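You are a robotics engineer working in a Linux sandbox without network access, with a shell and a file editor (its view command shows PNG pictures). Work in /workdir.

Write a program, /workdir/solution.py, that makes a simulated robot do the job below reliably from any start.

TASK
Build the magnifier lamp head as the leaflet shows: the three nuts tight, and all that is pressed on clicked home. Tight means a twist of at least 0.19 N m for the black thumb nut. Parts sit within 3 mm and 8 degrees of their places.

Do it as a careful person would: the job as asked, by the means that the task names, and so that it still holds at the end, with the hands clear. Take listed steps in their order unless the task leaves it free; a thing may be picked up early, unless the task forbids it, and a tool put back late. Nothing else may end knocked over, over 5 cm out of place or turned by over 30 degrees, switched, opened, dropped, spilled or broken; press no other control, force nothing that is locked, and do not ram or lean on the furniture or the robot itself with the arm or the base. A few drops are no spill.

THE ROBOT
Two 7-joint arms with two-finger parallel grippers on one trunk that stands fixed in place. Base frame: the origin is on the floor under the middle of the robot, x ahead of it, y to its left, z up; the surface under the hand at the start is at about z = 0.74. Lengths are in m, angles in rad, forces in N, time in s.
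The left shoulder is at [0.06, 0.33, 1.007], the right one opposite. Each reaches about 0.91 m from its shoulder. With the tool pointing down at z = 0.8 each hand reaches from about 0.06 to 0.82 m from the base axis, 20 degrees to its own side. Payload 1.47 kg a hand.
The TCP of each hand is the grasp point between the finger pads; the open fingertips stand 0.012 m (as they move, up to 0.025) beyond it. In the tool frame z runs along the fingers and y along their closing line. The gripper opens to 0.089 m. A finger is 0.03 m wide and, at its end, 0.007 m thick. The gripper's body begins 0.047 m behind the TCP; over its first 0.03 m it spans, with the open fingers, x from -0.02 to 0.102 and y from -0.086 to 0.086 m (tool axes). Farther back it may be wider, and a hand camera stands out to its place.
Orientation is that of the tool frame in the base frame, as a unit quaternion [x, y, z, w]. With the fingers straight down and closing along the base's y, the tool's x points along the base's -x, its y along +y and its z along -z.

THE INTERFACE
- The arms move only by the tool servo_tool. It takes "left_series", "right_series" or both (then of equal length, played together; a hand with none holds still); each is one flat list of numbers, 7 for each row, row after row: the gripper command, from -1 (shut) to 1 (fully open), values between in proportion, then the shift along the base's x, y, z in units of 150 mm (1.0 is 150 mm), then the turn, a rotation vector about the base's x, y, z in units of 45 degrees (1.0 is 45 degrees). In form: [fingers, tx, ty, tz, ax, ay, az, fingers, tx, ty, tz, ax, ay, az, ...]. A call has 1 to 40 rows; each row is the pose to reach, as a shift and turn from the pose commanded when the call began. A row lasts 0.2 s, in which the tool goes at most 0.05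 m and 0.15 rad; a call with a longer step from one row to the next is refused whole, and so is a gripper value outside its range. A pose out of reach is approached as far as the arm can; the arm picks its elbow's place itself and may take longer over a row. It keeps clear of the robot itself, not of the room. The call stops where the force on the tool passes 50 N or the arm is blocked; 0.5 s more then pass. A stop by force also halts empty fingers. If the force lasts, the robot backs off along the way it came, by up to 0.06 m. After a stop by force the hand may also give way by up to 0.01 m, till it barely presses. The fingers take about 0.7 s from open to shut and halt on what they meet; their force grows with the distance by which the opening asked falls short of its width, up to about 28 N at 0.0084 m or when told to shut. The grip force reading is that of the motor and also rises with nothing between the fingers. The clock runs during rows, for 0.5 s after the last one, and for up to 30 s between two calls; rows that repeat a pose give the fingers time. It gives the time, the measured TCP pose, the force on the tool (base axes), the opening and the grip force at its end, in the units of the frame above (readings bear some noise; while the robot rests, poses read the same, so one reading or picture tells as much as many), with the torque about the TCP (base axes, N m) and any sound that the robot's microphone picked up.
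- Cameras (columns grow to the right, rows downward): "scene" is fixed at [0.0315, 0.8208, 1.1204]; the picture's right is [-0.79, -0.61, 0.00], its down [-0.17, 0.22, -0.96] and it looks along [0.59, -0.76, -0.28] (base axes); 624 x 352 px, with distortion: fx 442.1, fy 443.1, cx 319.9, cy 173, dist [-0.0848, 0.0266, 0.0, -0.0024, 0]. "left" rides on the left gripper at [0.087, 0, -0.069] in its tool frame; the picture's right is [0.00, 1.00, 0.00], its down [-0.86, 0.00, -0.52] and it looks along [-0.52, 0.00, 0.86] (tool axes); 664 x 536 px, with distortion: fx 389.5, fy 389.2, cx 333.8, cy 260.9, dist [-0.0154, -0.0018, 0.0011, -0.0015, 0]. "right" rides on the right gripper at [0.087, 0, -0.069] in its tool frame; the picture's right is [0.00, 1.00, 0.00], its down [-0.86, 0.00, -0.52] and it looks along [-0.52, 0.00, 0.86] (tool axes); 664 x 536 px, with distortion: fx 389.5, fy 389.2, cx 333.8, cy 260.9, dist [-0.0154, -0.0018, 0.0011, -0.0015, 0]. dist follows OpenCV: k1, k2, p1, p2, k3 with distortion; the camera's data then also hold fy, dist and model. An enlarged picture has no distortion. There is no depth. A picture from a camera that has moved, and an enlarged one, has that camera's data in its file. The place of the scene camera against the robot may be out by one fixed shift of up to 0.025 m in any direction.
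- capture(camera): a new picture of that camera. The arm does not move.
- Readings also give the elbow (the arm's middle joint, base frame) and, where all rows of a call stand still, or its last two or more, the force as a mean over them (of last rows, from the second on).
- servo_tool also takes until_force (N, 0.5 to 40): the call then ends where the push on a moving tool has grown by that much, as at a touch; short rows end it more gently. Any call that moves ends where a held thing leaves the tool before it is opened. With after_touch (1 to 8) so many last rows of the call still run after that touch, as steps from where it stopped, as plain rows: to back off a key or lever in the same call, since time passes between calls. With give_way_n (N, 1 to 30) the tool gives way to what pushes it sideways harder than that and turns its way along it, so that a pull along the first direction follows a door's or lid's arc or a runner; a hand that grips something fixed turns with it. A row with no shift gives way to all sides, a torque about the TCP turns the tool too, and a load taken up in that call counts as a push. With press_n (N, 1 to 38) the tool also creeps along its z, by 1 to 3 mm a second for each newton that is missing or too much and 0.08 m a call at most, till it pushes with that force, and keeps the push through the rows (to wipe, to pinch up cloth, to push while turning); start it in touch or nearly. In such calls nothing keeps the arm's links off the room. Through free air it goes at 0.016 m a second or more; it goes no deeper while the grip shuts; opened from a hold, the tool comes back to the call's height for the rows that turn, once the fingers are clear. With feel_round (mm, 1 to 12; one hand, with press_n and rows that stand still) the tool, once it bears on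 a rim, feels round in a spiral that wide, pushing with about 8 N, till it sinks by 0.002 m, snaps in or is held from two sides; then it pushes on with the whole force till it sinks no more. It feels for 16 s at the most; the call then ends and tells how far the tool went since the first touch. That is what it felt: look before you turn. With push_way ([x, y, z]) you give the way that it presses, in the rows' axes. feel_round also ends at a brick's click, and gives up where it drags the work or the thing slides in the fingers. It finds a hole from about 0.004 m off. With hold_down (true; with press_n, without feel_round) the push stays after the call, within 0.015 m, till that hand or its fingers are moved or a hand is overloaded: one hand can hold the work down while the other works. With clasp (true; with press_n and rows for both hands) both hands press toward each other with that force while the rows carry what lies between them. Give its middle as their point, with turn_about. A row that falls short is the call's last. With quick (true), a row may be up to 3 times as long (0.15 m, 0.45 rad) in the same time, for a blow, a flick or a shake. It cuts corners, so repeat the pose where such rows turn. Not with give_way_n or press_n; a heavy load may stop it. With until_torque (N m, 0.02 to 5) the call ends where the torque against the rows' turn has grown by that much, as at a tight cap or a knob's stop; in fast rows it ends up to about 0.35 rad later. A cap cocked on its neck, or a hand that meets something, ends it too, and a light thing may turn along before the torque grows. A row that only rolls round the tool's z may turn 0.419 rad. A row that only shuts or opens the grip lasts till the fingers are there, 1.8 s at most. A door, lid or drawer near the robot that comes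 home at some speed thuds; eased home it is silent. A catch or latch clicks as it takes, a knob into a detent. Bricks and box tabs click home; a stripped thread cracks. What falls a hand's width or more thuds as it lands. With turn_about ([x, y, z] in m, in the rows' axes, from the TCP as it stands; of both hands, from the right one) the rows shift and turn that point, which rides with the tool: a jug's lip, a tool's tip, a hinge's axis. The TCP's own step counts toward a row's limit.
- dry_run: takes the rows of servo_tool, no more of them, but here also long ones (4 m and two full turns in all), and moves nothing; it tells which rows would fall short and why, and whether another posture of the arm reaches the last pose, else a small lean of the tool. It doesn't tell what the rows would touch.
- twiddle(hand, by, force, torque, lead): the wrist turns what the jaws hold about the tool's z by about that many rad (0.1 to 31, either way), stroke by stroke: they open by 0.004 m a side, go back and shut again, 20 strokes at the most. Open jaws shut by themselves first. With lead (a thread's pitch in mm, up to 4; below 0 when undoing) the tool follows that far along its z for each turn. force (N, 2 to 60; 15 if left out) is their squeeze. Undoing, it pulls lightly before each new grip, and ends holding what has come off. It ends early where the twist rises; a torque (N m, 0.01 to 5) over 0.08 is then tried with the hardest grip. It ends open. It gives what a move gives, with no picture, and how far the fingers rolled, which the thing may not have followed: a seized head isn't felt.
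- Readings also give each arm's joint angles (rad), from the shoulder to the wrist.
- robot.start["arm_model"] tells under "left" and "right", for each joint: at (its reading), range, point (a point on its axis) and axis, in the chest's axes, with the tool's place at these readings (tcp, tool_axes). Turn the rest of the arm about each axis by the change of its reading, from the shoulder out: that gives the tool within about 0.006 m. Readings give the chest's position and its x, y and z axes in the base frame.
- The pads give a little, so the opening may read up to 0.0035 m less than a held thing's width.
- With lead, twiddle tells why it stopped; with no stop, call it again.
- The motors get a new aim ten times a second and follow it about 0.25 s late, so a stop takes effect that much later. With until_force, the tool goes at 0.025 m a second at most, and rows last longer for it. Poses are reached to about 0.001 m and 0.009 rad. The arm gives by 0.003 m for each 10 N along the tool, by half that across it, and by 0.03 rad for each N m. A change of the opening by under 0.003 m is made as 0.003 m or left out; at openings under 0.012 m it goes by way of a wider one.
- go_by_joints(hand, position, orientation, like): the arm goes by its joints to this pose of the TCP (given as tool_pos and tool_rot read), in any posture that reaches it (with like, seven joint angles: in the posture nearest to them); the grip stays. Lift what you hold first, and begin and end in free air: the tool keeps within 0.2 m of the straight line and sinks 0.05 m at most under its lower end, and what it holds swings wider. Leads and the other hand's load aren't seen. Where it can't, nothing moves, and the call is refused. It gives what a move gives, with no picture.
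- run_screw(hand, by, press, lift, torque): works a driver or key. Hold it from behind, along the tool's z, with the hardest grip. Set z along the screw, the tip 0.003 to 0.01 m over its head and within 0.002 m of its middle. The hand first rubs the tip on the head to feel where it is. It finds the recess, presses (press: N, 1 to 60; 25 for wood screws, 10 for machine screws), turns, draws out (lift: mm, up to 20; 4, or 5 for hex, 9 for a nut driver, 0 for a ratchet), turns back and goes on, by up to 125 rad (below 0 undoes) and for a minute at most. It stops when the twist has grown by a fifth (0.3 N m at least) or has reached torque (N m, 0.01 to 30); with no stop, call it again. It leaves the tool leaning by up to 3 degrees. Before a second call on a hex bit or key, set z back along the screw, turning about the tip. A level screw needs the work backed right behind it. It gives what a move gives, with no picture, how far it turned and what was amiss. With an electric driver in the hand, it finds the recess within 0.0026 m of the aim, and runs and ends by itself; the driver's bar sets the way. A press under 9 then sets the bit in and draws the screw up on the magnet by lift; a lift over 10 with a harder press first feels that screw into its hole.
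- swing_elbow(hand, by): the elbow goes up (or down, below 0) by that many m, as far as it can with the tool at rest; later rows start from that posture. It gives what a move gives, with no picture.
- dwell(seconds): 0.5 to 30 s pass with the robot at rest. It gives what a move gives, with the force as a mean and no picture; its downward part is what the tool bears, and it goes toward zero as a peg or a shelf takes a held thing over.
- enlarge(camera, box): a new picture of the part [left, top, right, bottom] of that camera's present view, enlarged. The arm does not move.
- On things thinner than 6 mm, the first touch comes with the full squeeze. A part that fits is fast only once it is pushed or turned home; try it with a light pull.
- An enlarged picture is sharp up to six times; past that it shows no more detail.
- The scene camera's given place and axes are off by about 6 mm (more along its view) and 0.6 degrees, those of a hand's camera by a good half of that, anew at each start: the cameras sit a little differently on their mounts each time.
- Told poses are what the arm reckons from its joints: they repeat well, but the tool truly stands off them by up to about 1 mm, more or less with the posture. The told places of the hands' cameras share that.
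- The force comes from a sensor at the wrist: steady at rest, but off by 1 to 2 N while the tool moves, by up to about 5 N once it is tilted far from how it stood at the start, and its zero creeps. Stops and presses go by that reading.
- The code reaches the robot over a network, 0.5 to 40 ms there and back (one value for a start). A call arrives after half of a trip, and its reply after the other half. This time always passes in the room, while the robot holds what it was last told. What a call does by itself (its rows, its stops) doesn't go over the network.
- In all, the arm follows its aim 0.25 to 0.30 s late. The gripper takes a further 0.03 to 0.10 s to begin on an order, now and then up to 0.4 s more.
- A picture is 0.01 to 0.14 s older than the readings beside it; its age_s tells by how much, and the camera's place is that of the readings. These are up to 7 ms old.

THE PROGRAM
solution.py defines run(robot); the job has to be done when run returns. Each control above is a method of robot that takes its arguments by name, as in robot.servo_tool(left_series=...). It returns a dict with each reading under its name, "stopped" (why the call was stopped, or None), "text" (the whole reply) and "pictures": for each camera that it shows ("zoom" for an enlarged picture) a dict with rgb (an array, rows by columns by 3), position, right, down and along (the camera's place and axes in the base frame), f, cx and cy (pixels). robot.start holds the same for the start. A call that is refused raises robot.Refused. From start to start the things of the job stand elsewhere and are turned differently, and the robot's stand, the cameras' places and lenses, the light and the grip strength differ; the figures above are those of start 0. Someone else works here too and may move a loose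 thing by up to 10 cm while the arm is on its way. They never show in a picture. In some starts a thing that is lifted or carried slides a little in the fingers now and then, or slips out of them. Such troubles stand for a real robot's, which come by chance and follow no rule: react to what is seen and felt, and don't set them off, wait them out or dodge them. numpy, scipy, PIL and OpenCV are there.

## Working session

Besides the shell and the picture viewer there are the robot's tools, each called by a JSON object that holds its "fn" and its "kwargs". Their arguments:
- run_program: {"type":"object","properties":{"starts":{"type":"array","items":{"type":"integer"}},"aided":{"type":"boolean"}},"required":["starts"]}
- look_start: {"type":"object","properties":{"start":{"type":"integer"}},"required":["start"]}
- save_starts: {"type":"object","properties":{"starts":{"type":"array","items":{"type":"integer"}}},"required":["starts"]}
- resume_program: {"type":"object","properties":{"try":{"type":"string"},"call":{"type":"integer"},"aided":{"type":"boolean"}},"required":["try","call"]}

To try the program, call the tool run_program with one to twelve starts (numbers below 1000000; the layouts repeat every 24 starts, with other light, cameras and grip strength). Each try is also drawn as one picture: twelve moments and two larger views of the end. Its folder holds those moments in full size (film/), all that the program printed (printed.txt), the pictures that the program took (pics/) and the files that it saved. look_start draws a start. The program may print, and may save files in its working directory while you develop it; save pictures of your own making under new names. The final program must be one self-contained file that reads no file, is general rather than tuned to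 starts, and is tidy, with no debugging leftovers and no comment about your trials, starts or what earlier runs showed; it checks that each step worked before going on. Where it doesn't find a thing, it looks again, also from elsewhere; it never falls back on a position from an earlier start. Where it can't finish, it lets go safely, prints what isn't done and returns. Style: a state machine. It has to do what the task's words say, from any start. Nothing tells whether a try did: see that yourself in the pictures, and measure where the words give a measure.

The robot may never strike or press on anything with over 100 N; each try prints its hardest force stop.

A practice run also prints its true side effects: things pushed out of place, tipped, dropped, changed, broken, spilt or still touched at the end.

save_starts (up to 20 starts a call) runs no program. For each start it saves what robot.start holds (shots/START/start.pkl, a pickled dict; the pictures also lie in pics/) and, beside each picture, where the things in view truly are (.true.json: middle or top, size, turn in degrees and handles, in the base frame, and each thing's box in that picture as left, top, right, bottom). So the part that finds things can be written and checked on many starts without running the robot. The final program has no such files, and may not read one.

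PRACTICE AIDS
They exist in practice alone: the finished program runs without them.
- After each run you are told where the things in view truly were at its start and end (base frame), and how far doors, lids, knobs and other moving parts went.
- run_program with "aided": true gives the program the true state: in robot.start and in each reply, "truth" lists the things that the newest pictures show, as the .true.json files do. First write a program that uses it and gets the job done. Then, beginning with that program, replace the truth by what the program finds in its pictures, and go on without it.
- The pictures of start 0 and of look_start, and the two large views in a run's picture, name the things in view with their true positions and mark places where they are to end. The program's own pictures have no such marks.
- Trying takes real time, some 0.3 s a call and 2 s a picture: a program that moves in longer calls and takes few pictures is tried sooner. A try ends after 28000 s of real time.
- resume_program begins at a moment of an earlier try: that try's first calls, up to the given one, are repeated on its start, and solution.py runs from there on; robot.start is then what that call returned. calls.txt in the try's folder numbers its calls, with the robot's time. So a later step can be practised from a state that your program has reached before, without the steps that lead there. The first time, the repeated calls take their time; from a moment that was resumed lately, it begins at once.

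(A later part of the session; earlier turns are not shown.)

```bash
cd /workdir; cat src/d_arm.py
```

```text
# ---------------------------------------------------------------------------------------------
# The arms
# ---------------------------------------------------------------------------------------------

WIDE_OPEN = 0.0888
TRAVEL_Z = 0.862
LOAD_Z = 0.82
WRIST_BEHIND = 0.2468
WRIST_ASIDE = 0.076
WRIST_RADIUS = 0.064
WRIST_REACH = 0.649
TWIST_LIMIT = 175 * DEG
CRAMPED = 110 * DEG
COMPLIANCE = np.array([[0.3, 0, 0.18], [0, 0.22, 0], [0.18, 0, 0.48]]) * MM  # outward, aside, up


class Trouble(Exception):
    """A move or a look did not come out as it had to."""


class Arm:
    """One arm with its gripper and its camera."""

    def __init__(self, robot, side, readings):
        self.robot, self.side, self.readings = robot, side, readings
        self.sign = 1 if side == "left" else -1
        self.height_error = 0.0
        chest = Pose(readings["chest position"], np.transpose(readings["chest axes"]))
        self.shoulder = chest @ readings["arm_model"][side]["point"][0]
        picture = readings["pictures"][side]
        self.camera = Camera(self.pose.inverse() @ camera_pose(picture))
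        self.frame = View(picture, self.camera, self.pose, self.gap)
        self.first_pose, self.first_joints = self.pose, self.reading("joint angles")
        self.partner = None
        self.opening = WIDE_OPEN
        self.idle_force, self.idle_torque = np.zeros(3), 0.0
        self.stopped = None
        self.snapped = False
        self.at_rest = True

    def reading(self, name):
        return np.array(self.readings[f"{self.side}_{name}"], float)

    @property
    def pose(self):
        rotation = Rotation.from_quat(self.reading("tool_rot"))
        return Pose(self.reading("tool_pos") - UP * self.height_error, rotation.as_matrix())

    @property
    def gap(self):
        return float(self.reading("finger_gap"))

    @property
    def force(self):
        return self.reading("contact_force")

    @property
    def torque(self):
        """The torque on the tool about the upright through its TCP."""
        return self.reading("torque")[2]

    @property
    def twist(self):
        """The last joint's angle, counted anticlockwise from above."""
        return self.sign * float(self.reading("joint angles")[6])

    # What the arm can reach

    def wrist(self, pose):
        return pose.p - WRIST_BEHIND * pose.R[:, 2] - self.shoulder

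    def slack(self, pose):
        """How much farther the arm could stretch with the tool at this pose."""
        along, out = pose.R[:, 2], self.wrist(pose)
        across = np.linalg.norm(out - (out @ along) * along)
        return WRIST_REACH - np.hypot(across - WRIST_ASIDE, out @ along)

    def neutral_yaw(self, pose):
        """About the yaw at which the last joint stands in the middle of its range."""
        forearm = heading(azimuth(self.wrist(pose))) - 0.3 * UP
        return azimuth(turn(-lean_and_yaw(pose.R)[0]) @ forearm)

    def twist_at(self, pose):
        return wrap(lean_and_yaw(pose.R)[1] - self.neutral_yaw(pose))

    def wrist_joint(self, pose, twist):
        """Where the wrist's middle is, which lies to one side of the tool's axis."""
        return pose @ (-WRIST_ASIDE * heading(twist) - WRIST_BEHIND * UP)

    def comfort(self, pose):
        """At least 0 where the pose is in reach; 1 where it is far from all limits."""
        return min(1.0, (self.slack(pose) - 4 * MM) / 0.04,
                   (np.hypot(*self.wrist(pose)[:2]) - 0.1) / 0.1,
                   (TWIST_LIMIT - 15 * DEG - abs(self.twist_at(pose))) / (70 * DEG))

    def can_reach(self, goals):
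        """Asks the robot whether the hand can travel to these poses one after the other."""
        self.partner.park()
        corners = [self.pose, self.overhead(self.pose)]
        for goal in goals:
            corners += [self.overhead(goal), goal, self.overhead(goal)]
        path = self.path(corners[:-1], stride=0.3, swing=0.8)[:40]
        try:
            reply = self.robot.dry_run(**self.series(path, self.pose))
        except self.robot.Refused:
            return False
        return "fall short" not in reply["text"]

    # Paths

    def drawn_in(self, pose, slack):
        """The pose, moved toward the shoulder until the arm has this much slack."""
        return pose.shifted(heading(azimuth(self.wrist(pose))) * min(self.slack(pose) - slack, 0))

    def overhead(self, pose):
        """The nearest pose in reach at the height for travelling."""
        if pose.p[2] >= TRAVEL_Z:
            return pose
        raised = pose.at_height(TRAVEL_Z + 0.04 * (pose.R[2, 2] > -0.6))
        return self.drawn_in(raised, min(self.slack(pose), 8 * MM))

    def path(self, corners, stride=0.045, swing=0.14):
        """Poses from corner to corner, turning the way that keeps the last joint in its range."""
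        poses, twist = [], self.twist
        for a, b in zip(corners, corners[1:]):
            (lean_a, yaw_a), (lean_b, yaw_b) = lean_and_yaw(a.R), lean_and_yaw(b.R)
            swivel = wrap(self.neutral_yaw(b) - self.neutral_yaw(a))
            roll = wrap(twist + yaw_b - yaw_a - swivel) - twist + swivel
            twist += roll - swivel
            count = max(np.linalg.norm(b.p - a.p) / stride,
                        np.hypot(1.2 * np.linalg.norm(lean_b - lean_a), roll) / swing, 1)
            poses += [Pose(a.p + t * (b.p - a.p),
                           turn(lean_a + t * (lean_b - lean_a)) @ attitude(yaw_a + t * roll))
                      for t in np.linspace(0, 1, int(np.ceil(count)) + 1)[1:]]
        return poses

    def rows(self, steps):
        fingers = float(np.clip(2 * self.opening / WIDE_OPEN - 1, -1, 1))
        return {f"{self.side}_series": [float(value) for shift, rotation in steps for value in
                                        (fingers, *(shift / 0.15), *(rotation / (np.pi / 4)))]}

    def still(self, rows):
        return self.rows([(np.zeros(3), np.zeros(3))] * rows)

    def series(self, path, start):
        """The rows of a path, whose turns go on smoothly past half a turn."""
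        steps, last = [], np.zeros(3)
        for pose in path:
            short = turn_vector(pose.R @ start.R.T)
            long = short * (1 - 2 * np.pi / max(np.linalg.norm(short), 1e-9))
            last = min(short, long, key=lambda vector: np.linalg.norm(vector - last))
            steps.append((pose.p - start.p, last))
        return self.rows(steps)

    # Moves

    def servo(self, series, **options):
        reply = self.robot.servo_tool(**series, **options)
        self.readings.update(reply)
        self.stopped, self.at_rest = reply["stopped"], False
        self.listen(reply)

    def listen(self, reply):
        heard = reply["text"].partition("heard")[2].partition("\n")[0]
        self.snapped = self.snapped or "snap" in heard or "click" in heard

    def rest(self):
        """Waits until the arm stands still, so that readings and pictures agree."""
        if not self.at_rest:
            reply = self.robot.dwell(seconds=0.5)
            self.readings.update(reply)
            self.listen(reply)
            self.at_rest = True

    def follow(self, path, **options):
        """Runs a path in calls of at most 40 rows and less than half a turn each."""
        start = self.pose
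        while path:
            turns = [np.linalg.norm(turn_vector(pose.R @ start.R.T)) for pose in path[:40]]
            count = next((i for i, angle in enumerate(turns) if angle > 2.9), len(turns))
            self.servo(self.series(path[:count], start), **options)
            if self.stopped:
                return
            start, path = path[count - 1], path[count:]

    def move(self, goal, stride=0.045, **options):
        self.follow(self.path([self.pose, goal], stride), **options)

    def shift(self, by, stride=0.045, **options):
        self.move(self.pose.shifted(by), stride, **options)

    def miss(self, goal):
        return (np.linalg.norm(goal.p - self.pose.p),
                np.linalg.norm(turn_vector(goal.R @ self.pose.R.T)))

    def is_at(self, goal):
        distance, angle = self.miss(goal)
        return not self.stopped and distance < 0.02 and angle < 0.1

    def expect(self, goal):
        if not self.is_at(goal):
            raise Trouble(f"the {self.side} hand did not get where it was sent")

    def rise(self):
        """Goes up to the height for travelling, straight up at first."""
        here = self.pose
        if here.p[2] < TRAVEL_Z - 4 * MM:
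            clear = here.at_height(min(here.p[2] + 0.025, TRAVEL_Z))
            self.follow(self.path([here, clear], 0.013) + self.path([clear, self.overhead(here)]))
            self.expect(self.overhead(here))

    def straighten(self):
        """Rises, and brings a tool that leans far upright without rolling it."""
        self.rise()
        if self.pose.R[2, 2] > -0.8:
            upright = Pose(self.pose.p, attitude(lean_and_yaw(self.pose.R)[1]))
            self.move(self.drawn_in(upright, 0.03))
        if np.abs(self.reading("joint angles")[[0, 2, 4]]).max() > CRAMPED:
            self.unwind()

    def unwind(self):
        """Gets the arm out of a cramped posture, back into the one in which it began."""
        self.move(Pose(self.first_pose.p, self.pose.R))
        self.readings.update(self.robot.go_by_joints(
            hand=self.side, position=self.first_pose.p.tolist(), like=self.first_joints.tolist(),
            orientation=Rotation.from_matrix(self.first_pose.R).as_quat().tolist()))

    def travel(self, goal):
        """Up, across at a safe height, and down to the goal."""
        self.rise()
        above = self.overhead(goal)
        self.move(above)
        if not self.is_at(above):
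            self.unwind()
            self.move(above)
        self.expect(above)
        if goal.R[2, 2] < -0.8 and abs(wrap(self.twist - self.twist_at(self.pose))) > 14 * DEG:
            self.readings.update(self.robot.swing_elbow(hand=self.side, by=0.15))
        if goal.p[2] < TRAVEL_Z:
            self.move(goal)
            self.expect(goal)

    def settle(self, goal, within=0.3 * MM):
        """Corrects the tool's place until it is this near to the goal, as seen from above."""
        for attempt in range(7):
            self.rest()
            off = apart(self.pose.p, goal.p) - within - attempt * 0.04 * MM
            distance, angle = self.miss(goal)
            if off < 0 and distance < within + 0.7 * MM and angle < 0.6 * DEG:
                return
            self.move(goal)
        if distance > 3 * MM or angle > 2 * DEG:
            raise Trouble(f"the {self.side} hand does not settle")

    def approach(self, goal, stride=4 * MM):
        """Goes to a pose close to things, and stops at once if it touches any."""
        for _ in range(3):
            self.move(goal, stride, until_force=5)
            if not self.stopped:
                break
        if self.miss(goal)[0] > (1.5 if self.stopped else 6) * MM:
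            raise Trouble(f"the {self.side} hand is held up on its way")

    def touch_down(self, depth, force):
        """Sinks by this much at the most, until the tool meets this force; tells if it did."""
        self.shift(-UP * depth, 1.5 * MM, until_force=force)
        self.rest()
        return self.stopped is not None

    @property
    def outward(self):
        return heading(azimuth(self.wrist(self.pose)))

    def press(self, force):
        """An arm that presses down also bends outward, so it aims inward and gives way sideways."""
        self.servo(self.still(4), press_n=force, give_way_n=3,
                   push_way=(-UP - 0.27 * self.outward).tolist())

    def push(self, forces):
        """Presses ever harder until a part snaps in, and then once more; tells whether it did."""
        home = False
        for force in forces:
            self.press(force)
            home = self.snapped
            if home:
                self.press(force)
                break
        self.unload()
        return home

    def unload(self):
        """Gives way to the force on the tool until little of it is left."""
        axes = level(yaw=azimuth(self.outward)).R
        for _ in range(3):
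            if np.linalg.norm(self.force) > 3.5:
                self.shift(0.8 * axes @ COMPLIANCE @ axes.T @ self.force)

    def grip(self, opening):
        self.opening = opening
        self.servo(self.still(1))

    def roll(self, angle, pace=0.41, **options):
        """Turns the tool about its own axis; above 0 is anticlockwise as seen from above."""
        parts = np.linspace(0, 1, int(np.ceil(abs(angle) / pace)) + 1)[1:]
        self.servo(self.rows([(0 * UP, -self.pose.R[:, 2] * angle * t) for t in parts]), **options)

    def feel_height(self, point):
        """Corrects the told height by touching a point whose height is known."""
        goal = self.vantage(point, self.twist, tip_length(0.0))
        self.opening = 0.0
        self.travel(self.overhead(goal))
        self.approach(goal.shifted(UP * 7 * MM), 0.01)
        if not self.touch_down(14 * MM, 3):
            raise Trouble(f"the {self.side} hand does not feel the mat")
        self.height_error += self.pose.p[2] - goal.p[2] + 16 * MM * abs(goal.R[2, 0])
        self.rise()
        self.opening = WIDE_OPEN

    def park(self):
        home = self.shoulder + (0.25, 0.12 * self.sign, 0.0)
        if np.linalg.norm(self.pose.p - home) > 0.02:
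            twist = np.clip(self.twist, -100 * DEG, 100 * DEG)
            self.travel(Pose(home, attitude(azimuth(home - self.shoulder) + twist)))

    # Looks

    def look(self, centre=None, radius=None):
        """A picture of the whole view, or an enlarged one of a ball about this centre."""
        self.rest()
        frame = self.frame
        height, width = frame.rgb.shape[:2]
        box = np.array([0.0, 0.0, width, height])
        if centre is not None:
            point = (self.pose @ self.camera.mount @ self.camera.correction).inverse() @ centre
            half = np.minimum(frame.f * radius / point[2] * np.array([width / height, 1]),
                              box[2:] / 2)
            middle = np.clip(point[:2] / point[2] * frame.f + frame.c, half, box[2:] - half)
            box = np.concatenate([middle - half, middle + half])
        reply = self.robot.enlarge(camera=self.side, box=[int(round(edge)) for edge in box])
        return View(reply["pictures"]["zoom"], self.camera, self.pose, self.gap)

    def vantage(self, point, twist, distance):
        """A pose in reach whose tool axis runs through the point, leaning as little as it can."""
        outward = azimuth(point - self.shoulder)
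        for lean in np.arange(0, 50, 4) * DEG:
            R = turn(np.cross(heading(outward), UP) * lean) @ attitude(outward + twist)
            pose = Pose(point - distance * R[:, 2], R)
            if self.slack(pose.at_height(max(pose.p[2], TRAVEL_Z))) > 12 * MM:
                break
        return pose

    def look_round(self, point, radius, distance, swing):
        """Enlarged pictures of a point from three sides."""
        twists = (swing + np.array([-115, 0, 115]) * DEG)[::1 if self.twist < 0 else -1]
        self.rise()
        self.opening = WIDE_OPEN
        self.travel(self.vantage(point, twists[0], distance))
        views = [self.look(point, radius)]
        for step in np.diff(twists):
            self.roll(step)
            views.append(self.look(point, radius))
        return views
```

```bash
cd /workdir; cat src/g_job.py | sed -n 1,380p
```

```text
# ---------------------------------------------------------------------------------------------
# The state machine
# ---------------------------------------------------------------------------------------------

SNUG_TORQUE = 0.11
TIGHT_TORQUE = 0.2
AMPLE_TORQUE = 0.265
THREAD_PITCH = 1.0
THREAD_LENGTH = 5.7
NUT_OPENING = 30 * MM
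MOST_SETBACKS = 10
MOST_TRIES = 24


class State(enum.Enum):
    """Each state is worked by the method of Job with its name, which gives the next state."""
    EXPLORE = enum.auto()
    CALIBRATE = enum.auto()
    SURVEY = enum.auto()
    DRAW_NEAR = enum.auto()
    CHOOSE = enum.auto()
    REOPEN = enum.auto()
    INSPECT = enum.auto()
    DECIDE = enum.auto()
    PLAN_GRASP = enum.auto()
    NUDGE = enum.auto()
    PICK = enum.auto()
    SET_DOWN = enum.auto()
    ALIGN = enum.auto()
    INSERT = enum.auto()
    RUN_DOWN = enum.auto()
    TIGHTEN = enum.auto()
    UNSCREW = enum.auto()
    PRESS = enum.auto()
    PRESS_WITH_BOTH = enum.auto()
    TICK_OFF = enum.auto()
    RECOVER = enum.auto()
    GIVE_UP = enum.auto()
    FINISH = enum.auto()
    DONE = enum.auto()


FASTENING = {Fixing.SCREWED: State.RUN_DOWN, Fixing.PRESSED: State.PRESS,
             Fixing.PRESSED_BY_BOTH: State.PRESS_WITH_BOTH}


class Job:
    def __init__(self, robot):
        readings = dict(robot.start)
        self.robot = robot
        self.arms = [Arm(robot, side, readings) for side in ("left", "right")]
        self.arms[0].partner, self.arms[1].partner = self.arms[::-1]
        self.uncalibrated = list(self.arms)
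        self.bench = self.planner = None
        self.open_seats = list(LEAFLET)
        self.taken_up = set()  # seats on which work has begun
        self.in_doubt = set()  # seats to look at before a part is fetched for them
        self.pressed = set()  # seats whose part has been pressed with the full force
        self.threaded = []  # seats whose nut has caught its thread
        self.stack_in_doubt = False
        self.twists_due = [(seat, hard) for hard in (False, True, True, True)
                           for seat in LEAFLET if seat.kind is NUT]
        self.thing = self.plan = None
        self.inspector = None
        self.second_opinion = False
        self.carrying = False
        self.setbacks = self.tries = 0

    def run(self):
        state = State.EXPLORE
        while state is not State.DONE:
            try:
                state = getattr(self, state.name.lower())()
            except (Trouble, self.robot.Refused) as trouble:
                state = self.setback(state, trouble)

    def setback(self, state, trouble):
        print(f"{state.name}: {trouble}")
        self.setbacks += 1
        if state is State.FINISH and self.setbacks > MOST_SETBACKS:
            return State.DONE
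        if state is State.GIVE_UP:
            return State.FINISH
        return State.GIVE_UP if self.setbacks > MOST_SETBACKS else State.RECOVER

    @property
    def seat(self):
        return self.open_seats[0]

    @property
    def target(self):
        return self.bench.housing @ self.seat.pose().p

    @property
    def nuts_are_on(self):
        return not any(seat.kind is NUT for seat in self.open_seats)

    @property
    def swing(self):
        """After a setback things are looked at from other sides, this far round."""
        return 25 * DEG * (0, 1, -1)[self.setbacks % 3]

    def open_again(self, seat):
        self.bench.seated.pop(seat, None)
        self.open_seats = sorted({seat, *self.open_seats}, key=LEAFLET.index)

    def use(self, arm):
        """Gives the bench to this arm; the other one gets out of its way."""
        arm.partner.park()
        self.arm = arm
        return arm

    def nearest_arm(self, point):
        return min(self.arms, key=lambda arm: apart(point, arm.shoulder) - 0.03 * (arm is self.arm))

    # Getting to know the bench

    def explore(self):
        """Finds the housing anywhere in front of the robot."""
        for (x, y), arm in itertools.product(((0.36, 0.1), (0.25, 0.1), (0.5, 0.25)), self.arms):
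            self.use(arm).travel(Pose((x, y * arm.sign, 1.05), attitude(np.pi + 0.15 * arm.sign)))
            chart = Chart((x - 0.15, -0.45), (x + 0.55, 0.45))
            for guess in chart.search([arm.look()], HOUSING, MAT_Z)[:2]:
                arm.travel(arm.vantage(guess.p, -120 * DEG * arm.sign, 0.17))
                result = find_housing([arm.look()], guess, loose=True)
                if result:
                    self.bench = Bench(level((*result.pose.p[:2], MAT_Z), result.pose.yaw))
                    self.planner = Planner(self.bench, self.arms)
                    return State.CALIBRATE
        raise Trouble("the housing is not in sight")

    def calibrate(self):
        """Learns how high each hand truly is, how its camera sits, and that one's colour cast."""
        for arm in sorted(self.uncalibrated, key=lambda arm: arm is not self.arm):
            self.use(arm).feel_height(self.bench.housing.p)
            centre = self.bench.housing.p + 0.01 * UP
            aside = np.cross(UP, heading(azimuth(centre - arm.shoulder)))
            stations = [(-130, 0.17, 0.05), (-90, 0.17, -0.05), (-45, 0.10, 0), (0, 0.17, 0),
                        (50, 0.17, 0), (90, 0.10, 0), (130, 0.17, 0)]
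            views = []
            for twist, distance, offset in stations[::1 if arm.twist < 0 else -1]:
                arm.travel(arm.vantage(centre + offset * aside, twist * DEG, distance))
                views.append(arm.look())
            result = calibrate(views, self.bench.housing, [])
            if result is None:
                self.bench = None
                raise Trouble(f"the {arm.side} camera does not see the housing well")
            arm.camera.correction, self.bench.housing = result
            mat = np.concatenate([view.rgb[view.painted(MAT_BLUE) > 0] for view in views])
            gains = MAT_RGB / np.median(mat, axis=0)
            arm.camera.balance = gains / gains.mean()
            self.uncalibrated.remove(arm)
        return State.SURVEY

    def survey(self):
        """Looks over the whole bench."""
        centre = self.bench.mat[1].p if self.bench.mat else self.bench.housing.p + (0.04, 0, 0)
        views = []
        for arm in sorted(self.arms, key=lambda arm: arm is not self.arm):
            self.use(arm)
            way = 1 if arm.twist < 0 else -1
            for offset, twist in ((0.35, -90), (0.11, -90), (0.11, 90), (0.35, 90)):
                point = centre + (-0.02, offset * arm.sign, 0)
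                arm.travel(arm.vantage(point, way * twist * DEG + self.swing, 0.25))
                views.append(arm.look())
        if self.bench.mat is None:
            self.bench.find_mat(views)
        else:
            self.relocate(views)
        kinds = list(dict.fromkeys(seat.kind for seat in self.open_seats))
        self.bench.take_stock(views, kinds)
        self.in_doubt = self.taken_up.intersection(self.open_seats)
        return State.DRAW_NEAR

    def relocate(self, views):
        """Finds the housing anew, in case that it has been moved."""
        bench = self.bench
        for guess in [bench.housing, *bench.chart().search(views, HOUSING, MAT_Z)[:2]]:
            arm = self.use(self.nearest_arm(guess.p))
            arm.travel(arm.vantage(guess.p, 0.0, 0.15))
            near = level(guess.p, bench.housing.yaw)
            cover = [(shape, near @ bench.housing.inverse() @ at) for shape, at in bench.cover()]
            result = find_housing([arm.look()], near, cover)
            if result:
                bench.housing = level(result.pose.p, result.pose.yaw)
                return
        raise Trouble("the housing is not in sight")

    def draw_near(self):
        """Pulls the housing by its rim where a stud or socket is too far for an upright hand."""
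        bench, planner = self.bench, self.planner
        seats = [seat for seat in (*self.open_seats, *(seat for seat, _ in self.twists_due))
                 if seat.kind in (NUT, YELLOW_BULB, PURPLE_BULB)]
        if planner.slack_over(seats, 0 * UP) > 8 * MM:
            return State.CHOOSE
        for thing in bench.unknown_round_housing():
            self.examine(self.use(self.nearest_arm(thing.middle)), thing)
        arm, shift = planner.for_drawing_near(seats)
        self.use(arm).opening = RIM_OPENING
        arm.travel(arm.overhead(planner.at_rim(shift)))
        bench.locate([arm.look()])
        pinch = planner.at_rim(shift)
        arm.approach(pinch.shifted(0.012 * UP))
        arm.settle(pinch.shifted(0.012 * UP), 0.6 * MM)
        arm.approach(pinch)
        arm.grip(0.0)
        arm.shift(shift * (1 + 1.5 * MM / np.linalg.norm(shift)), 3 * MM, until_force=20)
        arm.grip(RIM_OPENING)
        arm.rise()
        before, bench.housing = bench.housing, bench.housing.shifted(shift)
        bench.locate([arm.look()])
        if apart(before.p, bench.housing.p) < 0.5 * np.linalg.norm(shift):
            raise Trouble("the housing did not come along")
        return State.DRAW_NEAR

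    # Fetching a part

    def choose(self):
        """Takes up the next step of the leaflet."""
        if self.twists_due and self.nuts_are_on:
            return State.TIGHTEN
        if not self.open_seats:
            return State.FINISH
        seat, bench = self.seat, self.bench
        if seat not in self.taken_up:
            self.taken_up.add(seat)
            self.setbacks = self.tries = 0
        if seat in self.in_doubt:
            self.in_doubt.remove(seat)
            bench.things.append(Thing(seat.kind, bench.housing @ seat.pose()))
        things = [thing for thing in bench.things if thing.kind is seat.kind]
        if not things:
            raise Trouble(f"no {seat.kind.name} is in sight")
        if self.stack_in_doubt and not any(map(bench.covers_stack, bench.things)):
            return State.REOPEN
        return self.turn_to(min(things, key=lambda thing: (
            apart(thing.middle, self.target) > 0.012, bench.doubts(thing),
            apart(thing.middle, self.target) if self.tries else 0)))

    def turn_to(self, thing):
        self.thing, self.second_opinion = thing, False
        self.inspector = self.nearest_arm(thing.middle)
        return State.INSPECT

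    def reopen(self):
        """Has the topmost ring looked at again, for it may be moved until all nuts are on."""
        rings = [seat for seat in LEAFLET if seat.kind.stacked and seat in self.bench.seated]
        if rings and not self.nuts_are_on:
            self.open_again(rings[-1])
            self.in_doubt.add(rings[-1])
        self.stack_in_doubt = False
        return State.CHOOSE

    def examine(self, arm, thing):
        """Learns how the thing lies; if it is not there, it is struck off the list."""
        shape = thing.kind.shape
        distance = 0.085 if shape.radius < 0.1 else 0.13
        point = thing.middle.copy()
        views = arm.look_round(point, shape.radius + 0.03, distance, self.swing)
        if apart(point, self.bench.housing.p) < 0.07:
            self.bench.locate(views, [(shape, thing.pose)])
        at_seat = thing.kind is self.seat.kind and apart(point, self.target) < 0.012
        pose = self.bench.recognise(views, thing, self.seat if at_seat else None)
        if pose is None or self.bench.has_twin(thing, pose @ shape.middle):
            self.bench.things.remove(thing)
            self.bench.phantoms.append(thing)
            return False
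        thing.pose, thing.known = pose, True
        if pose.tilt < 3 * DEG and not at_seat:
            thing.pose = level(thing.middle - shape.middle, pose.yaw)
        return True

    def inspect(self):
        arm, thing = self.use(self.inspector), self.thing
        if not self.examine(arm, thing):
            if self.setbacks:
                return State.CHOOSE
            raise Trouble(f"the {thing.kind.name} is not where it was")
        for other in self.bench.unknown_neighbours(thing):
            self.examine(arm, other)
        return State.DECIDE

    def looks_fixed(self):
        """Whether a part that sits in its seat needs nothing more."""
        seat = self.seat
        proud = self.bench.misfit(self.thing.pose, seat)[1] - seat.home
        if seat in self.pressed:
            return proud < (1.0 if seat.kind.small else 0.6)
        return seat.kind.stacked or (seat.kind is NUT and proud < 1.8)

    def hands_over(self, arm):
        """Lets this arm inspect the thing too, but only once; tells whether it is to do so now."""
        self.second_opinion = arm is not self.inspector and not self.second_opinion
        if self.second_opinion:
            self.inspector = arm
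        return self.second_opinion

    def decide(self):
        """Decides what the part needs next."""
        seat = self.seat
        seated = self.thing.kind is seat.kind and self.bench.sits_in(self.thing, seat)
        if seated and self.looks_fixed():
            return State.TICK_OFF
        if self.tries >= MOST_TRIES:
            return State.GIVE_UP
        self.tries += not self.second_opinion
        if seated:
            return FASTENING[seat.kind.fixing]
        if self.threaded and (seat.kind.stacked or seat in self.threaded):
            return State.INSPECT if self.hands_over(self.inspector.partner) else State.UNSCREW
        return State.PLAN_GRASP

    def plan_grasp(self):
        """Finds a grasp that takes the thing to its seat, or else to a free spot on the mat.

        What blocks the seat is set aside, and so is a ring that lies askew on others.
        """
        thing, seat, bench, planner = self.thing, self.seat, self.bench, self.planner
        due = thing.kind is seat.kind
        self.plan = planner.to_seat(thing, seat, self.inspector) if due else None
        if self.plan is None:
            finishers = planner.finishers(thing, seat) if due else self.arms
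            if not finishers:
                return self.turn_to(bench.nearest_to(self.target, thing))
            self.plan = planner.to_rest(thing, finishers)
        elif bench.covers_stack(thing) and bench.seated:
            self.plan.finishers, self.stack_in_doubt = [self.plan.arm], True
        if self.hands_over(self.plan.arm if self.plan else self.inspector):
            return State.INSPECT
        return State.PICK if self.plan else State.NUDGE

    def nudge(self):
        """Drags a part that no hand can take by its top, to where there is more room."""
        thing = self.thing
        arm, tool, drag = self.planner.for_nudge(thing)
        self.use(arm).opening = 0.0
        arm.travel(arm.overhead(tool))
        arm.approach(tool.shifted(12 * MM * UP), 0.01)
        arm.settle(tool.shifted(12 * MM * UP), 0.7 * MM)
        if arm.touch_down(16 * MM, 2):
            arm.shift(drag, 2 * MM, press_n=3, push_way=(-UP).tolist())
            thing.pose, thing.known = thing.pose.shifted(0.5 * drag), not thing.kind.small
        arm.rise()
        return State.INSPECT

    def pick(self):
        plan, thing, bench = self.plan, self.thing, self.bench
        arm, shape = self.use(plan.arm), thing.kind.shape
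        arm.opening = max(plan.opening, 0.045)
        across = plan.pick.R[:, 1]
        away = UP - across * across[2]
        hover = plan.pick.shifted(away * 0.04)
        arm.travel(arm.overhead(hover))
        arm.approach(hover, 0.01)
        view = arm.look(thing.middle, shape.radius + 0.02)
        result = fit([view], shape, thing.pose, (3, 3, 0.3, 0.5, 0.5, 3), (3, 2, 1, 0.8, 0.8),
                     bench.scenery())
        if result.share < 0.5 or apart(result.pose.p, thing.pose.p) > 2.5 * MM:
            return State.INSPECT
        arm.opening = plan.opening
        arm.settle(plan.pick.shifted(away * 0.018), 0.7 * MM)
        arm.approach(plan.pick, 2 * MM)
        arm.settle(plan.pick, 0.4 * MM)
        arm.snapped = False
        arm.grip(0.0)
        arm.rest()
        plan.grasp = plan.grasp @ Pose((plan.pick.inverse() @ arm.pose.p) * (1, 0, 1))
        self.carrying = True
        self.feel_hold()
        arm.rise()
        sag = LOAD_Z - (arm.pose @ plan.grasp.inverse() @ shape.points)[:, 2].min()
        if sag > 0:
            arm.shift(UP * sag, 0.013)
        self.feel_hold()
        return State.SET_DOWN if plan.finishers else State.ALIGN

    def holding(self):
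```

```bash
cd /workdir; cat src/g_job.py | sed -n 381,730p
```

```text
        return self.carrying and -3.5 * MM < self.arm.gap - self.plan.width < 2.5 * MM

    def feel_hold(self):
        if not self.holding():
            raise Trouble(f"the fingers hold {self.arm.gap / MM:.1f} mm, not the "
                          f"{self.thing.kind.name}")

    def see_hold(self):
        """Learns from a picture how the thing sits in the fingers, for it may have slid."""
        self.feel_hold()
        arm, plan, kind = self.arm, self.plan, self.thing.kind
        expected = arm.pose @ plan.grasp.inverse()
        view = arm.look(expected @ kind.shape.middle, kind.shape.radius + 0.012)
        result = fit_held(view, kind, view.tool @ plan.grasp.inverse())
        if result.share < 0.6 - 0.04 * self.setbacks:
            raise Trouble(f"the {kind.name} has moved in the fingers")
        plan.grasp = result.pose.inverse() @ view.tool

    def let_go(self, opening):
        self.thing.pose = self.arm.pose @ self.plan.grasp.inverse()
        self.arm.grip(opening)
        self.carrying = False

    def put_down(self):
        """Sets the held thing on a free spot of the mat."""
        arm, plan, name = self.arm, self.plan, self.thing.kind.name
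        for rest in self.planner.rests(plan):
            arm.travel(arm.overhead(rest))
            wrist = arm.wrist_joint(rest, arm.twist)
            if self.bench.wrist_clearance(wrist[None]) > 0 and arm.can_reach([rest]):
                break
        else:
            raise Trouble(f"there is no place to set the {name} down")
        arm.approach(rest.shifted(UP * 12 * MM))
        if not arm.touch_down(20 * MM, 2.5):
            raise Trouble(f"the {name} does not come down on the mat")
        opening = arm.gap + 10 * MM
        self.let_go(opening - 6 * MM)
        arm.grip(opening)
        arm.straighten()

    def set_down(self):
        thing = self.thing
        self.put_down()
        thing.known = not thing.kind.small
        self.inspector = min(self.arms, key=lambda other: apart(other.shoulder, thing.middle)
                             + apart(other.shoulder, self.target))
        due = thing.kind is self.seat.kind and not self.stack_in_doubt
        return State.INSPECT if due else State.CHOOSE

    # Putting a part in

    def goal(self, height):
        return self.planner.at_seat(self.seat, self.plan.spin, self.plan.grasp, height)

    def held(self, view):
        return [(self.thing.kind.shape, view.tool @ self.plan.grasp.inverse())]

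    def height(self):
        """How high the held part is in the housing, in mm."""
        return self.bench.misfit(self.arm.pose @ self.plan.grasp.inverse(), self.seat)[1]

    def align(self):
        """Brings the part over its seat, by the pictures."""
        arm, seat, kind = self.arm, self.seat, self.seat.kind
        for _ in range(3):
            before = self.bench.housing
            inward = before.R[:, 0] * min(84 - seat.at[0], 0) * 1.3 * MM
            arm.travel(arm.overhead(self.goal(seat.mouth).shifted(inward)))
            self.feel_hold()
            view = arm.look()
            self.bench.locate([view], self.held(view))
            if apart(before.p, self.bench.housing.p) < 0.01:
                break
        arm.move(arm.overhead(self.goal(seat.mouth)))
        arm.approach(self.goal(seat.mouth + 8), 0.01)
        self.see_hold()
        view = arm.look()
        self.bench.refit([view], self.held(view))
        goal = self.goal(seat.entered)
        if self.planner.rate(arm, goal, (self.plan.width,), self.thing, -1.5 * MM) == -np.inf:
            raise Trouble(f"the {kind.name} sits badly in the fingers")
        return State.INSERT

    def insert(self):
        """Lowers the part; where it meets the seat's rim, it tries again a little to the side."""
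        arm, seat, kind = self.arm, self.seat, self.seat.kind
        offsets = [0 * UP] + [radius * MM * heading((angle + 30 * radius) * DEG)
                              for radius in (1.1, 2.2) for angle in (0, 180, 60, 240, 120, 300)]
        start = seat.mouth + 2.5
        for attempt, offset in enumerate(offsets):
            arm.approach(self.goal(start).shifted(offset), 2 * MM)
            arm.settle(self.goal(start).shifted(offset))
            self.lower()
            if kind.stacked and self.height() < seat.home - 3:
                raise Trouble(f"there is nothing under the {kind.name}")
            if kind.fixing is Fixing.PRESSED:
                if not arm.push((9, 17)) and self.height() < seat.entered:
                    arm.push((24, 31))
            if arm.snapped or self.height() < seat.entered:
                self.let_go(self.plan.width + kind.letting_go)
                if kind is NUT:
                    return State.RUN_DOWN
                self.inspector = arm
                return State.TICK_OFF if arm.snapped else State.INSPECT
            arm.shift(2 * MM * UP)
            if attempt % 3 == 1:
                self.see_hold()
            start = self.height()
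        raise Trouble(f"the {kind.name} does not go in")

    def lower(self):
        """Lowers the held part into its seat for as long as a light push takes it farther."""
        for _ in range(3):
            before = self.height()
            self.arm.touch_down((before - self.seat.home + 4) * MM, 3)
            self.feel_hold()
            if self.height() < self.seat.entered or self.height() > before - 0.5:
                return

    def tick_off(self):
        seat = self.open_seats.pop(0)
        spin = (self.bench.housing.inverse() @ self.thing.pose).yaw
        period = 2 * np.pi / (seat.kind.symmetry or 1)
        self.bench.seated[seat] = seat.pose() @ level(yaw=round(spin / period) * period)
        wanted = [seat.kind for seat in self.open_seats]
        self.bench.things = [thing for thing in self.bench.things
                             if thing is not self.thing and thing.kind in wanted]
        self.stack_in_doubt = False
        return State.CHOOSE

    # Screwing

    def stand_at(self, seat):
        """Brings an open hand round the nut; gives whether it faces outward (0) or inward (pi)."""
        def comfort(arm, flip):
            return min(arm.comfort(self.planner.at_nut(seat, flip, end * STROKE / 2))
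                       for end in (1, -1)) + 0.1 * (arm is self.arm)

        arm, flip = max(itertools.product(self.arms, (0, np.pi)), key=lambda pair: comfort(*pair))
        self.arm.rise()
        self.use(arm).opening = NUT_OPENING
        arm.travel(arm.overhead(self.planner.at_nut(seat, flip)))
        self.bench.locate([arm.look()])
        arm.approach(self.planner.at_nut(seat, flip).shifted(0.02 * UP), 0.01)
        self.bench.locate([arm.look()])
        arm.settle(self.planner.at_nut(seat, flip).shifted(0.02 * UP), 0.5 * MM)
        arm.approach(self.planner.at_nut(seat, flip))
        return flip

    def take_nut(self, seat, flip, swing=STROKE / 2):
        """Grips the nut at the start of a stroke; gives the way from the TCP to the nut's axis."""
        arm, start = self.arm, self.planner.at_nut(seat, flip, swing)
        arm.move(start)
        arm.settle(start, 0.8 * MM)
        arm.idle_force, arm.idle_torque = arm.force, arm.torque
        arm.grip(0.0)
        if arm.gap < NUT_WIDTH / 2:
            self.threaded = [other for other in self.threaded if other.at is not seat.at]
        if abs(arm.gap - NUT_WIDTH) > 2 * MM:
            raise Trouble("the fingers do not hold the nut")
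        return (self.bench.housing @ seat.pose().p - start.p) * (1, 1, 0)

    def spin_nut(self, seat, flip):
        """Turns the nut on by one quick stroke; tells whether it has come to bear."""
        axis = self.take_nut(seat, flip)
        self.arm.roll(-STROKE, 0.14, turn_about=axis.tolist(), until_torque=SNUG_TORQUE)
        bears = self.arm.stopped is not None and self.arm.gap > NUT_WIDTH - 4 * MM
        self.arm.grip(NUT_OPENING)
        return bears

    def wrench_nut(self, seat, flip):
        """Turns the nut on by one stroke of small steps; gives the twist that it has borne.

        A stop by torque would spring back and undo it, so the twist is read after each step.
        It counts when it is read twice running.
        """
        arm, axis = self.arm, self.take_nut(seat, flip)
        twist = borne = 0.0
        for _ in range(14):
            arm.roll(-STROKE / 14, turn_about=axis.tolist())
            last, twist = twist, arm.torque - arm.idle_torque - np.cross(axis, arm.force)[2]
            borne = max(borne, min(last, twist))
            if borne > AMPLE_TORQUE:
                break
        arm.grip(NUT_OPENING)
        return borne

    def run_down(self):
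        """Turns the nut down to just over the clamp, which a nut that pulls alone would tilt."""
        seat = self.seat
        turns = (self.bench.misfit(self.thing.pose, seat)[1] - seat.home - 0.3) / THREAD_PITCH
        flip = self.stand_at(seat)
        if seat not in self.threaded:
            self.threaded.append(seat)
        for count in range(1, 1 + int(turns * 2 * np.pi / STROKE)):
            if self.spin_nut(seat, flip):
                break
            if count % 10 == 0:
                self.bench.locate([self.arm.look()])
        self.thing.pose = self.bench.housing @ seat.pose()
        self.stack_in_doubt = True
        return State.CHOOSE

    def tighten(self):
        """Turns one nut on.  The nuts take turns: once till they bear, then hard, for some rounds.

        Fingers too weak for an ample twist go on for a few strokes once the nut is tight.
        """
        seat, hard = self.twists_due[0]
        flip, twists = self.stand_at(seat), []
        for _ in range(20):
            if hard:
                twists.append(self.wrench_nut(seat, flip))
                done = twists[-1] > AMPLE_TORQUE or np.sum(np.greater(twists, TIGHT_TORQUE)) == 3
            else:
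                done = self.spin_nut(seat, flip)
            if done:
                self.arm.rise()
                self.twists_due.pop(0)
                return State.CHOOSE
        raise Trouble("a nut does not get tight")

    def pulls_free(self):
        """Whether the gripped nut follows a light pull; if not, the hand goes back."""
        arm, start = self.arm, self.arm.pose
        arm.shift(7 * MM * UP, 1 * MM, until_force=3)
        arm.rest()
        if not arm.stopped and arm.idle_force[2] - arm.force[2] < 1.5:
            return True
        arm.move(start, 2 * MM)
        return False

    def unscrew(self):
        """Takes the last nut off again, to be set aside."""
        seat, bench = self.threaded[-1], self.bench
        raised = replace(seat, home=seat.home + 2.3)
        flip, arm = self.stand_at(raised), self.arm
        for count in range(60):
            axis, tool = self.take_nut(raised, flip, -STROKE / 2), arm.pose
            if count % 6 == 0 and self.pulls_free():
                break
            arm.roll(STROKE, 0.14, turn_about=axis.tolist())
            arm.grip(NUT_OPENING)
        else:
            raise Trouble("a nut does not come off")
        self.threaded.remove(seat)
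        self.open_again(seat)
        self.thing = nut = Thing(NUT, bench.housing @ seat.pose(seat.home + THREAD_LENGTH))
        bench.things = [nut, *(thing for thing in bench.things
                               if apart(thing.middle, nut.middle) > 0.012)]
        self.plan = Plan(arm, nut, nut.pose.inverse() @ tool, NUT_WIDTH, NUT_OPENING, 0.0,
                         finishers=[arm])
        self.carrying = True
        return State.SET_DOWN

    # Pressing

    def press(self):
        """Presses the part with the fingertips until it clicks home."""
        seat, kind = self.seat, self.seat.kind
        self.arm.rise()
        arm, tool = self.planner.for_press(self.thing, seat, [self.arm, self.arm.partner])
        self.use(arm).opening = WIDE_OPEN
        arm.travel(arm.overhead(tool))
        before = self.bench.housing
        self.bench.locate([arm.look()], [(kind.shape, before @ seat.pose())])
        above = (self.bench.housing @ before.inverse() @ tool).shifted(
            UP * (seat.entered - seat.home + 3) * MM)
        arm.opening, arm.snapped = kind.straddle, False
        arm.approach(above, 0.01)
        arm.settle(above, 0.6 * MM)
        arm.touch_down((seat.entered - seat.home + 6) * MM, 3)
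        arm.push((15, 24, 31, 38))
        arm.rise()
        return self.after_press(arm)

    def after_press(self, arm):
        """A click tells that the part is home; without one it is looked at again."""
        self.pressed.add(self.seat)
        return State.TICK_OFF if arm.snapped else self.turn_to(self.thing)

    def press_with_both(self):
        """Presses a wide ring home with one hand on each side of it."""
        seat, housing = self.seat, self.bench.housing
        top = seat.entered + 9 + 4
        self.arm.rise()
        for arm in sorted(self.arms, key=lambda arm: arm is not self.arm):
            arm.opening, arm.snapped = 0.0, False
            tip = housing.p + np.array([0, 92 * arm.sign, top]) * MM
            above = Pose(tip + UP * tip_length(0.0), attitude(0.0))
            arm.travel(arm.overhead(above))
            arm.approach(above, 0.01)
            arm.settle(above, 0.8 * MM)
        left, right = self.arms
        for force in (4, 9, 14, 19, 25):
            left.servo({**left.still(4), **right.still(4)}, press_n=force,
                       push_way=(-UP - 0.135 * (left.outward + right.outward)).tolist())
            if left.snapped:
                break
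        for arm in self.arms:
            arm.unload()
        for arm in self.arms:
            arm.rise()
        return self.after_press(left)

    # Setbacks and the end

    def put_away(self):
        """Empties the hand: what it still holds is set down on the mat."""
        arm, plan = self.arm, self.plan
        if self.carrying and arm.gap > 2 * MM:
            arm.rise()
            self.thing.pose = arm.pose @ plan.grasp.inverse()
            plan.release_pitch = np.clip(pitch_of(plan.grasp.R), *PITCH_RANGE)
            plan.finishers = [arm]
            self.put_down()
        self.carrying = False
        for arm in self.arms:
            if arm.pose.p[2] < TRAVEL_Z - 4 * MM:
                arm.grip(min(arm.gap + 8 * MM, WIDE_OPEN) if arm.gap > 2 * MM else 0.0)
            arm.straighten()
            arm.opening = WIDE_OPEN

    def recover(self):
        self.stack_in_doubt = True
        self.put_away()
        return State.CALIBRATE if self.bench else State.EXPLORE

    def give_up(self):
        self.put_away()
        return State.FINISH

    def finish(self):
        for arm in self.arms:
            arm.park()
        return State.DONE

    def report(self):
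        missing = [f"{seat.kind.name} not fitted" for seat in self.open_seats]
        missing += ["thumb nut not tight"] * len({seat for seat, _ in self.twists_due})
        print("Not done: " + ", ".join(missing) if missing else "The lamp head is built.")


def run(robot):
    job = Job(robot)
    job.run()
    job.report()
```

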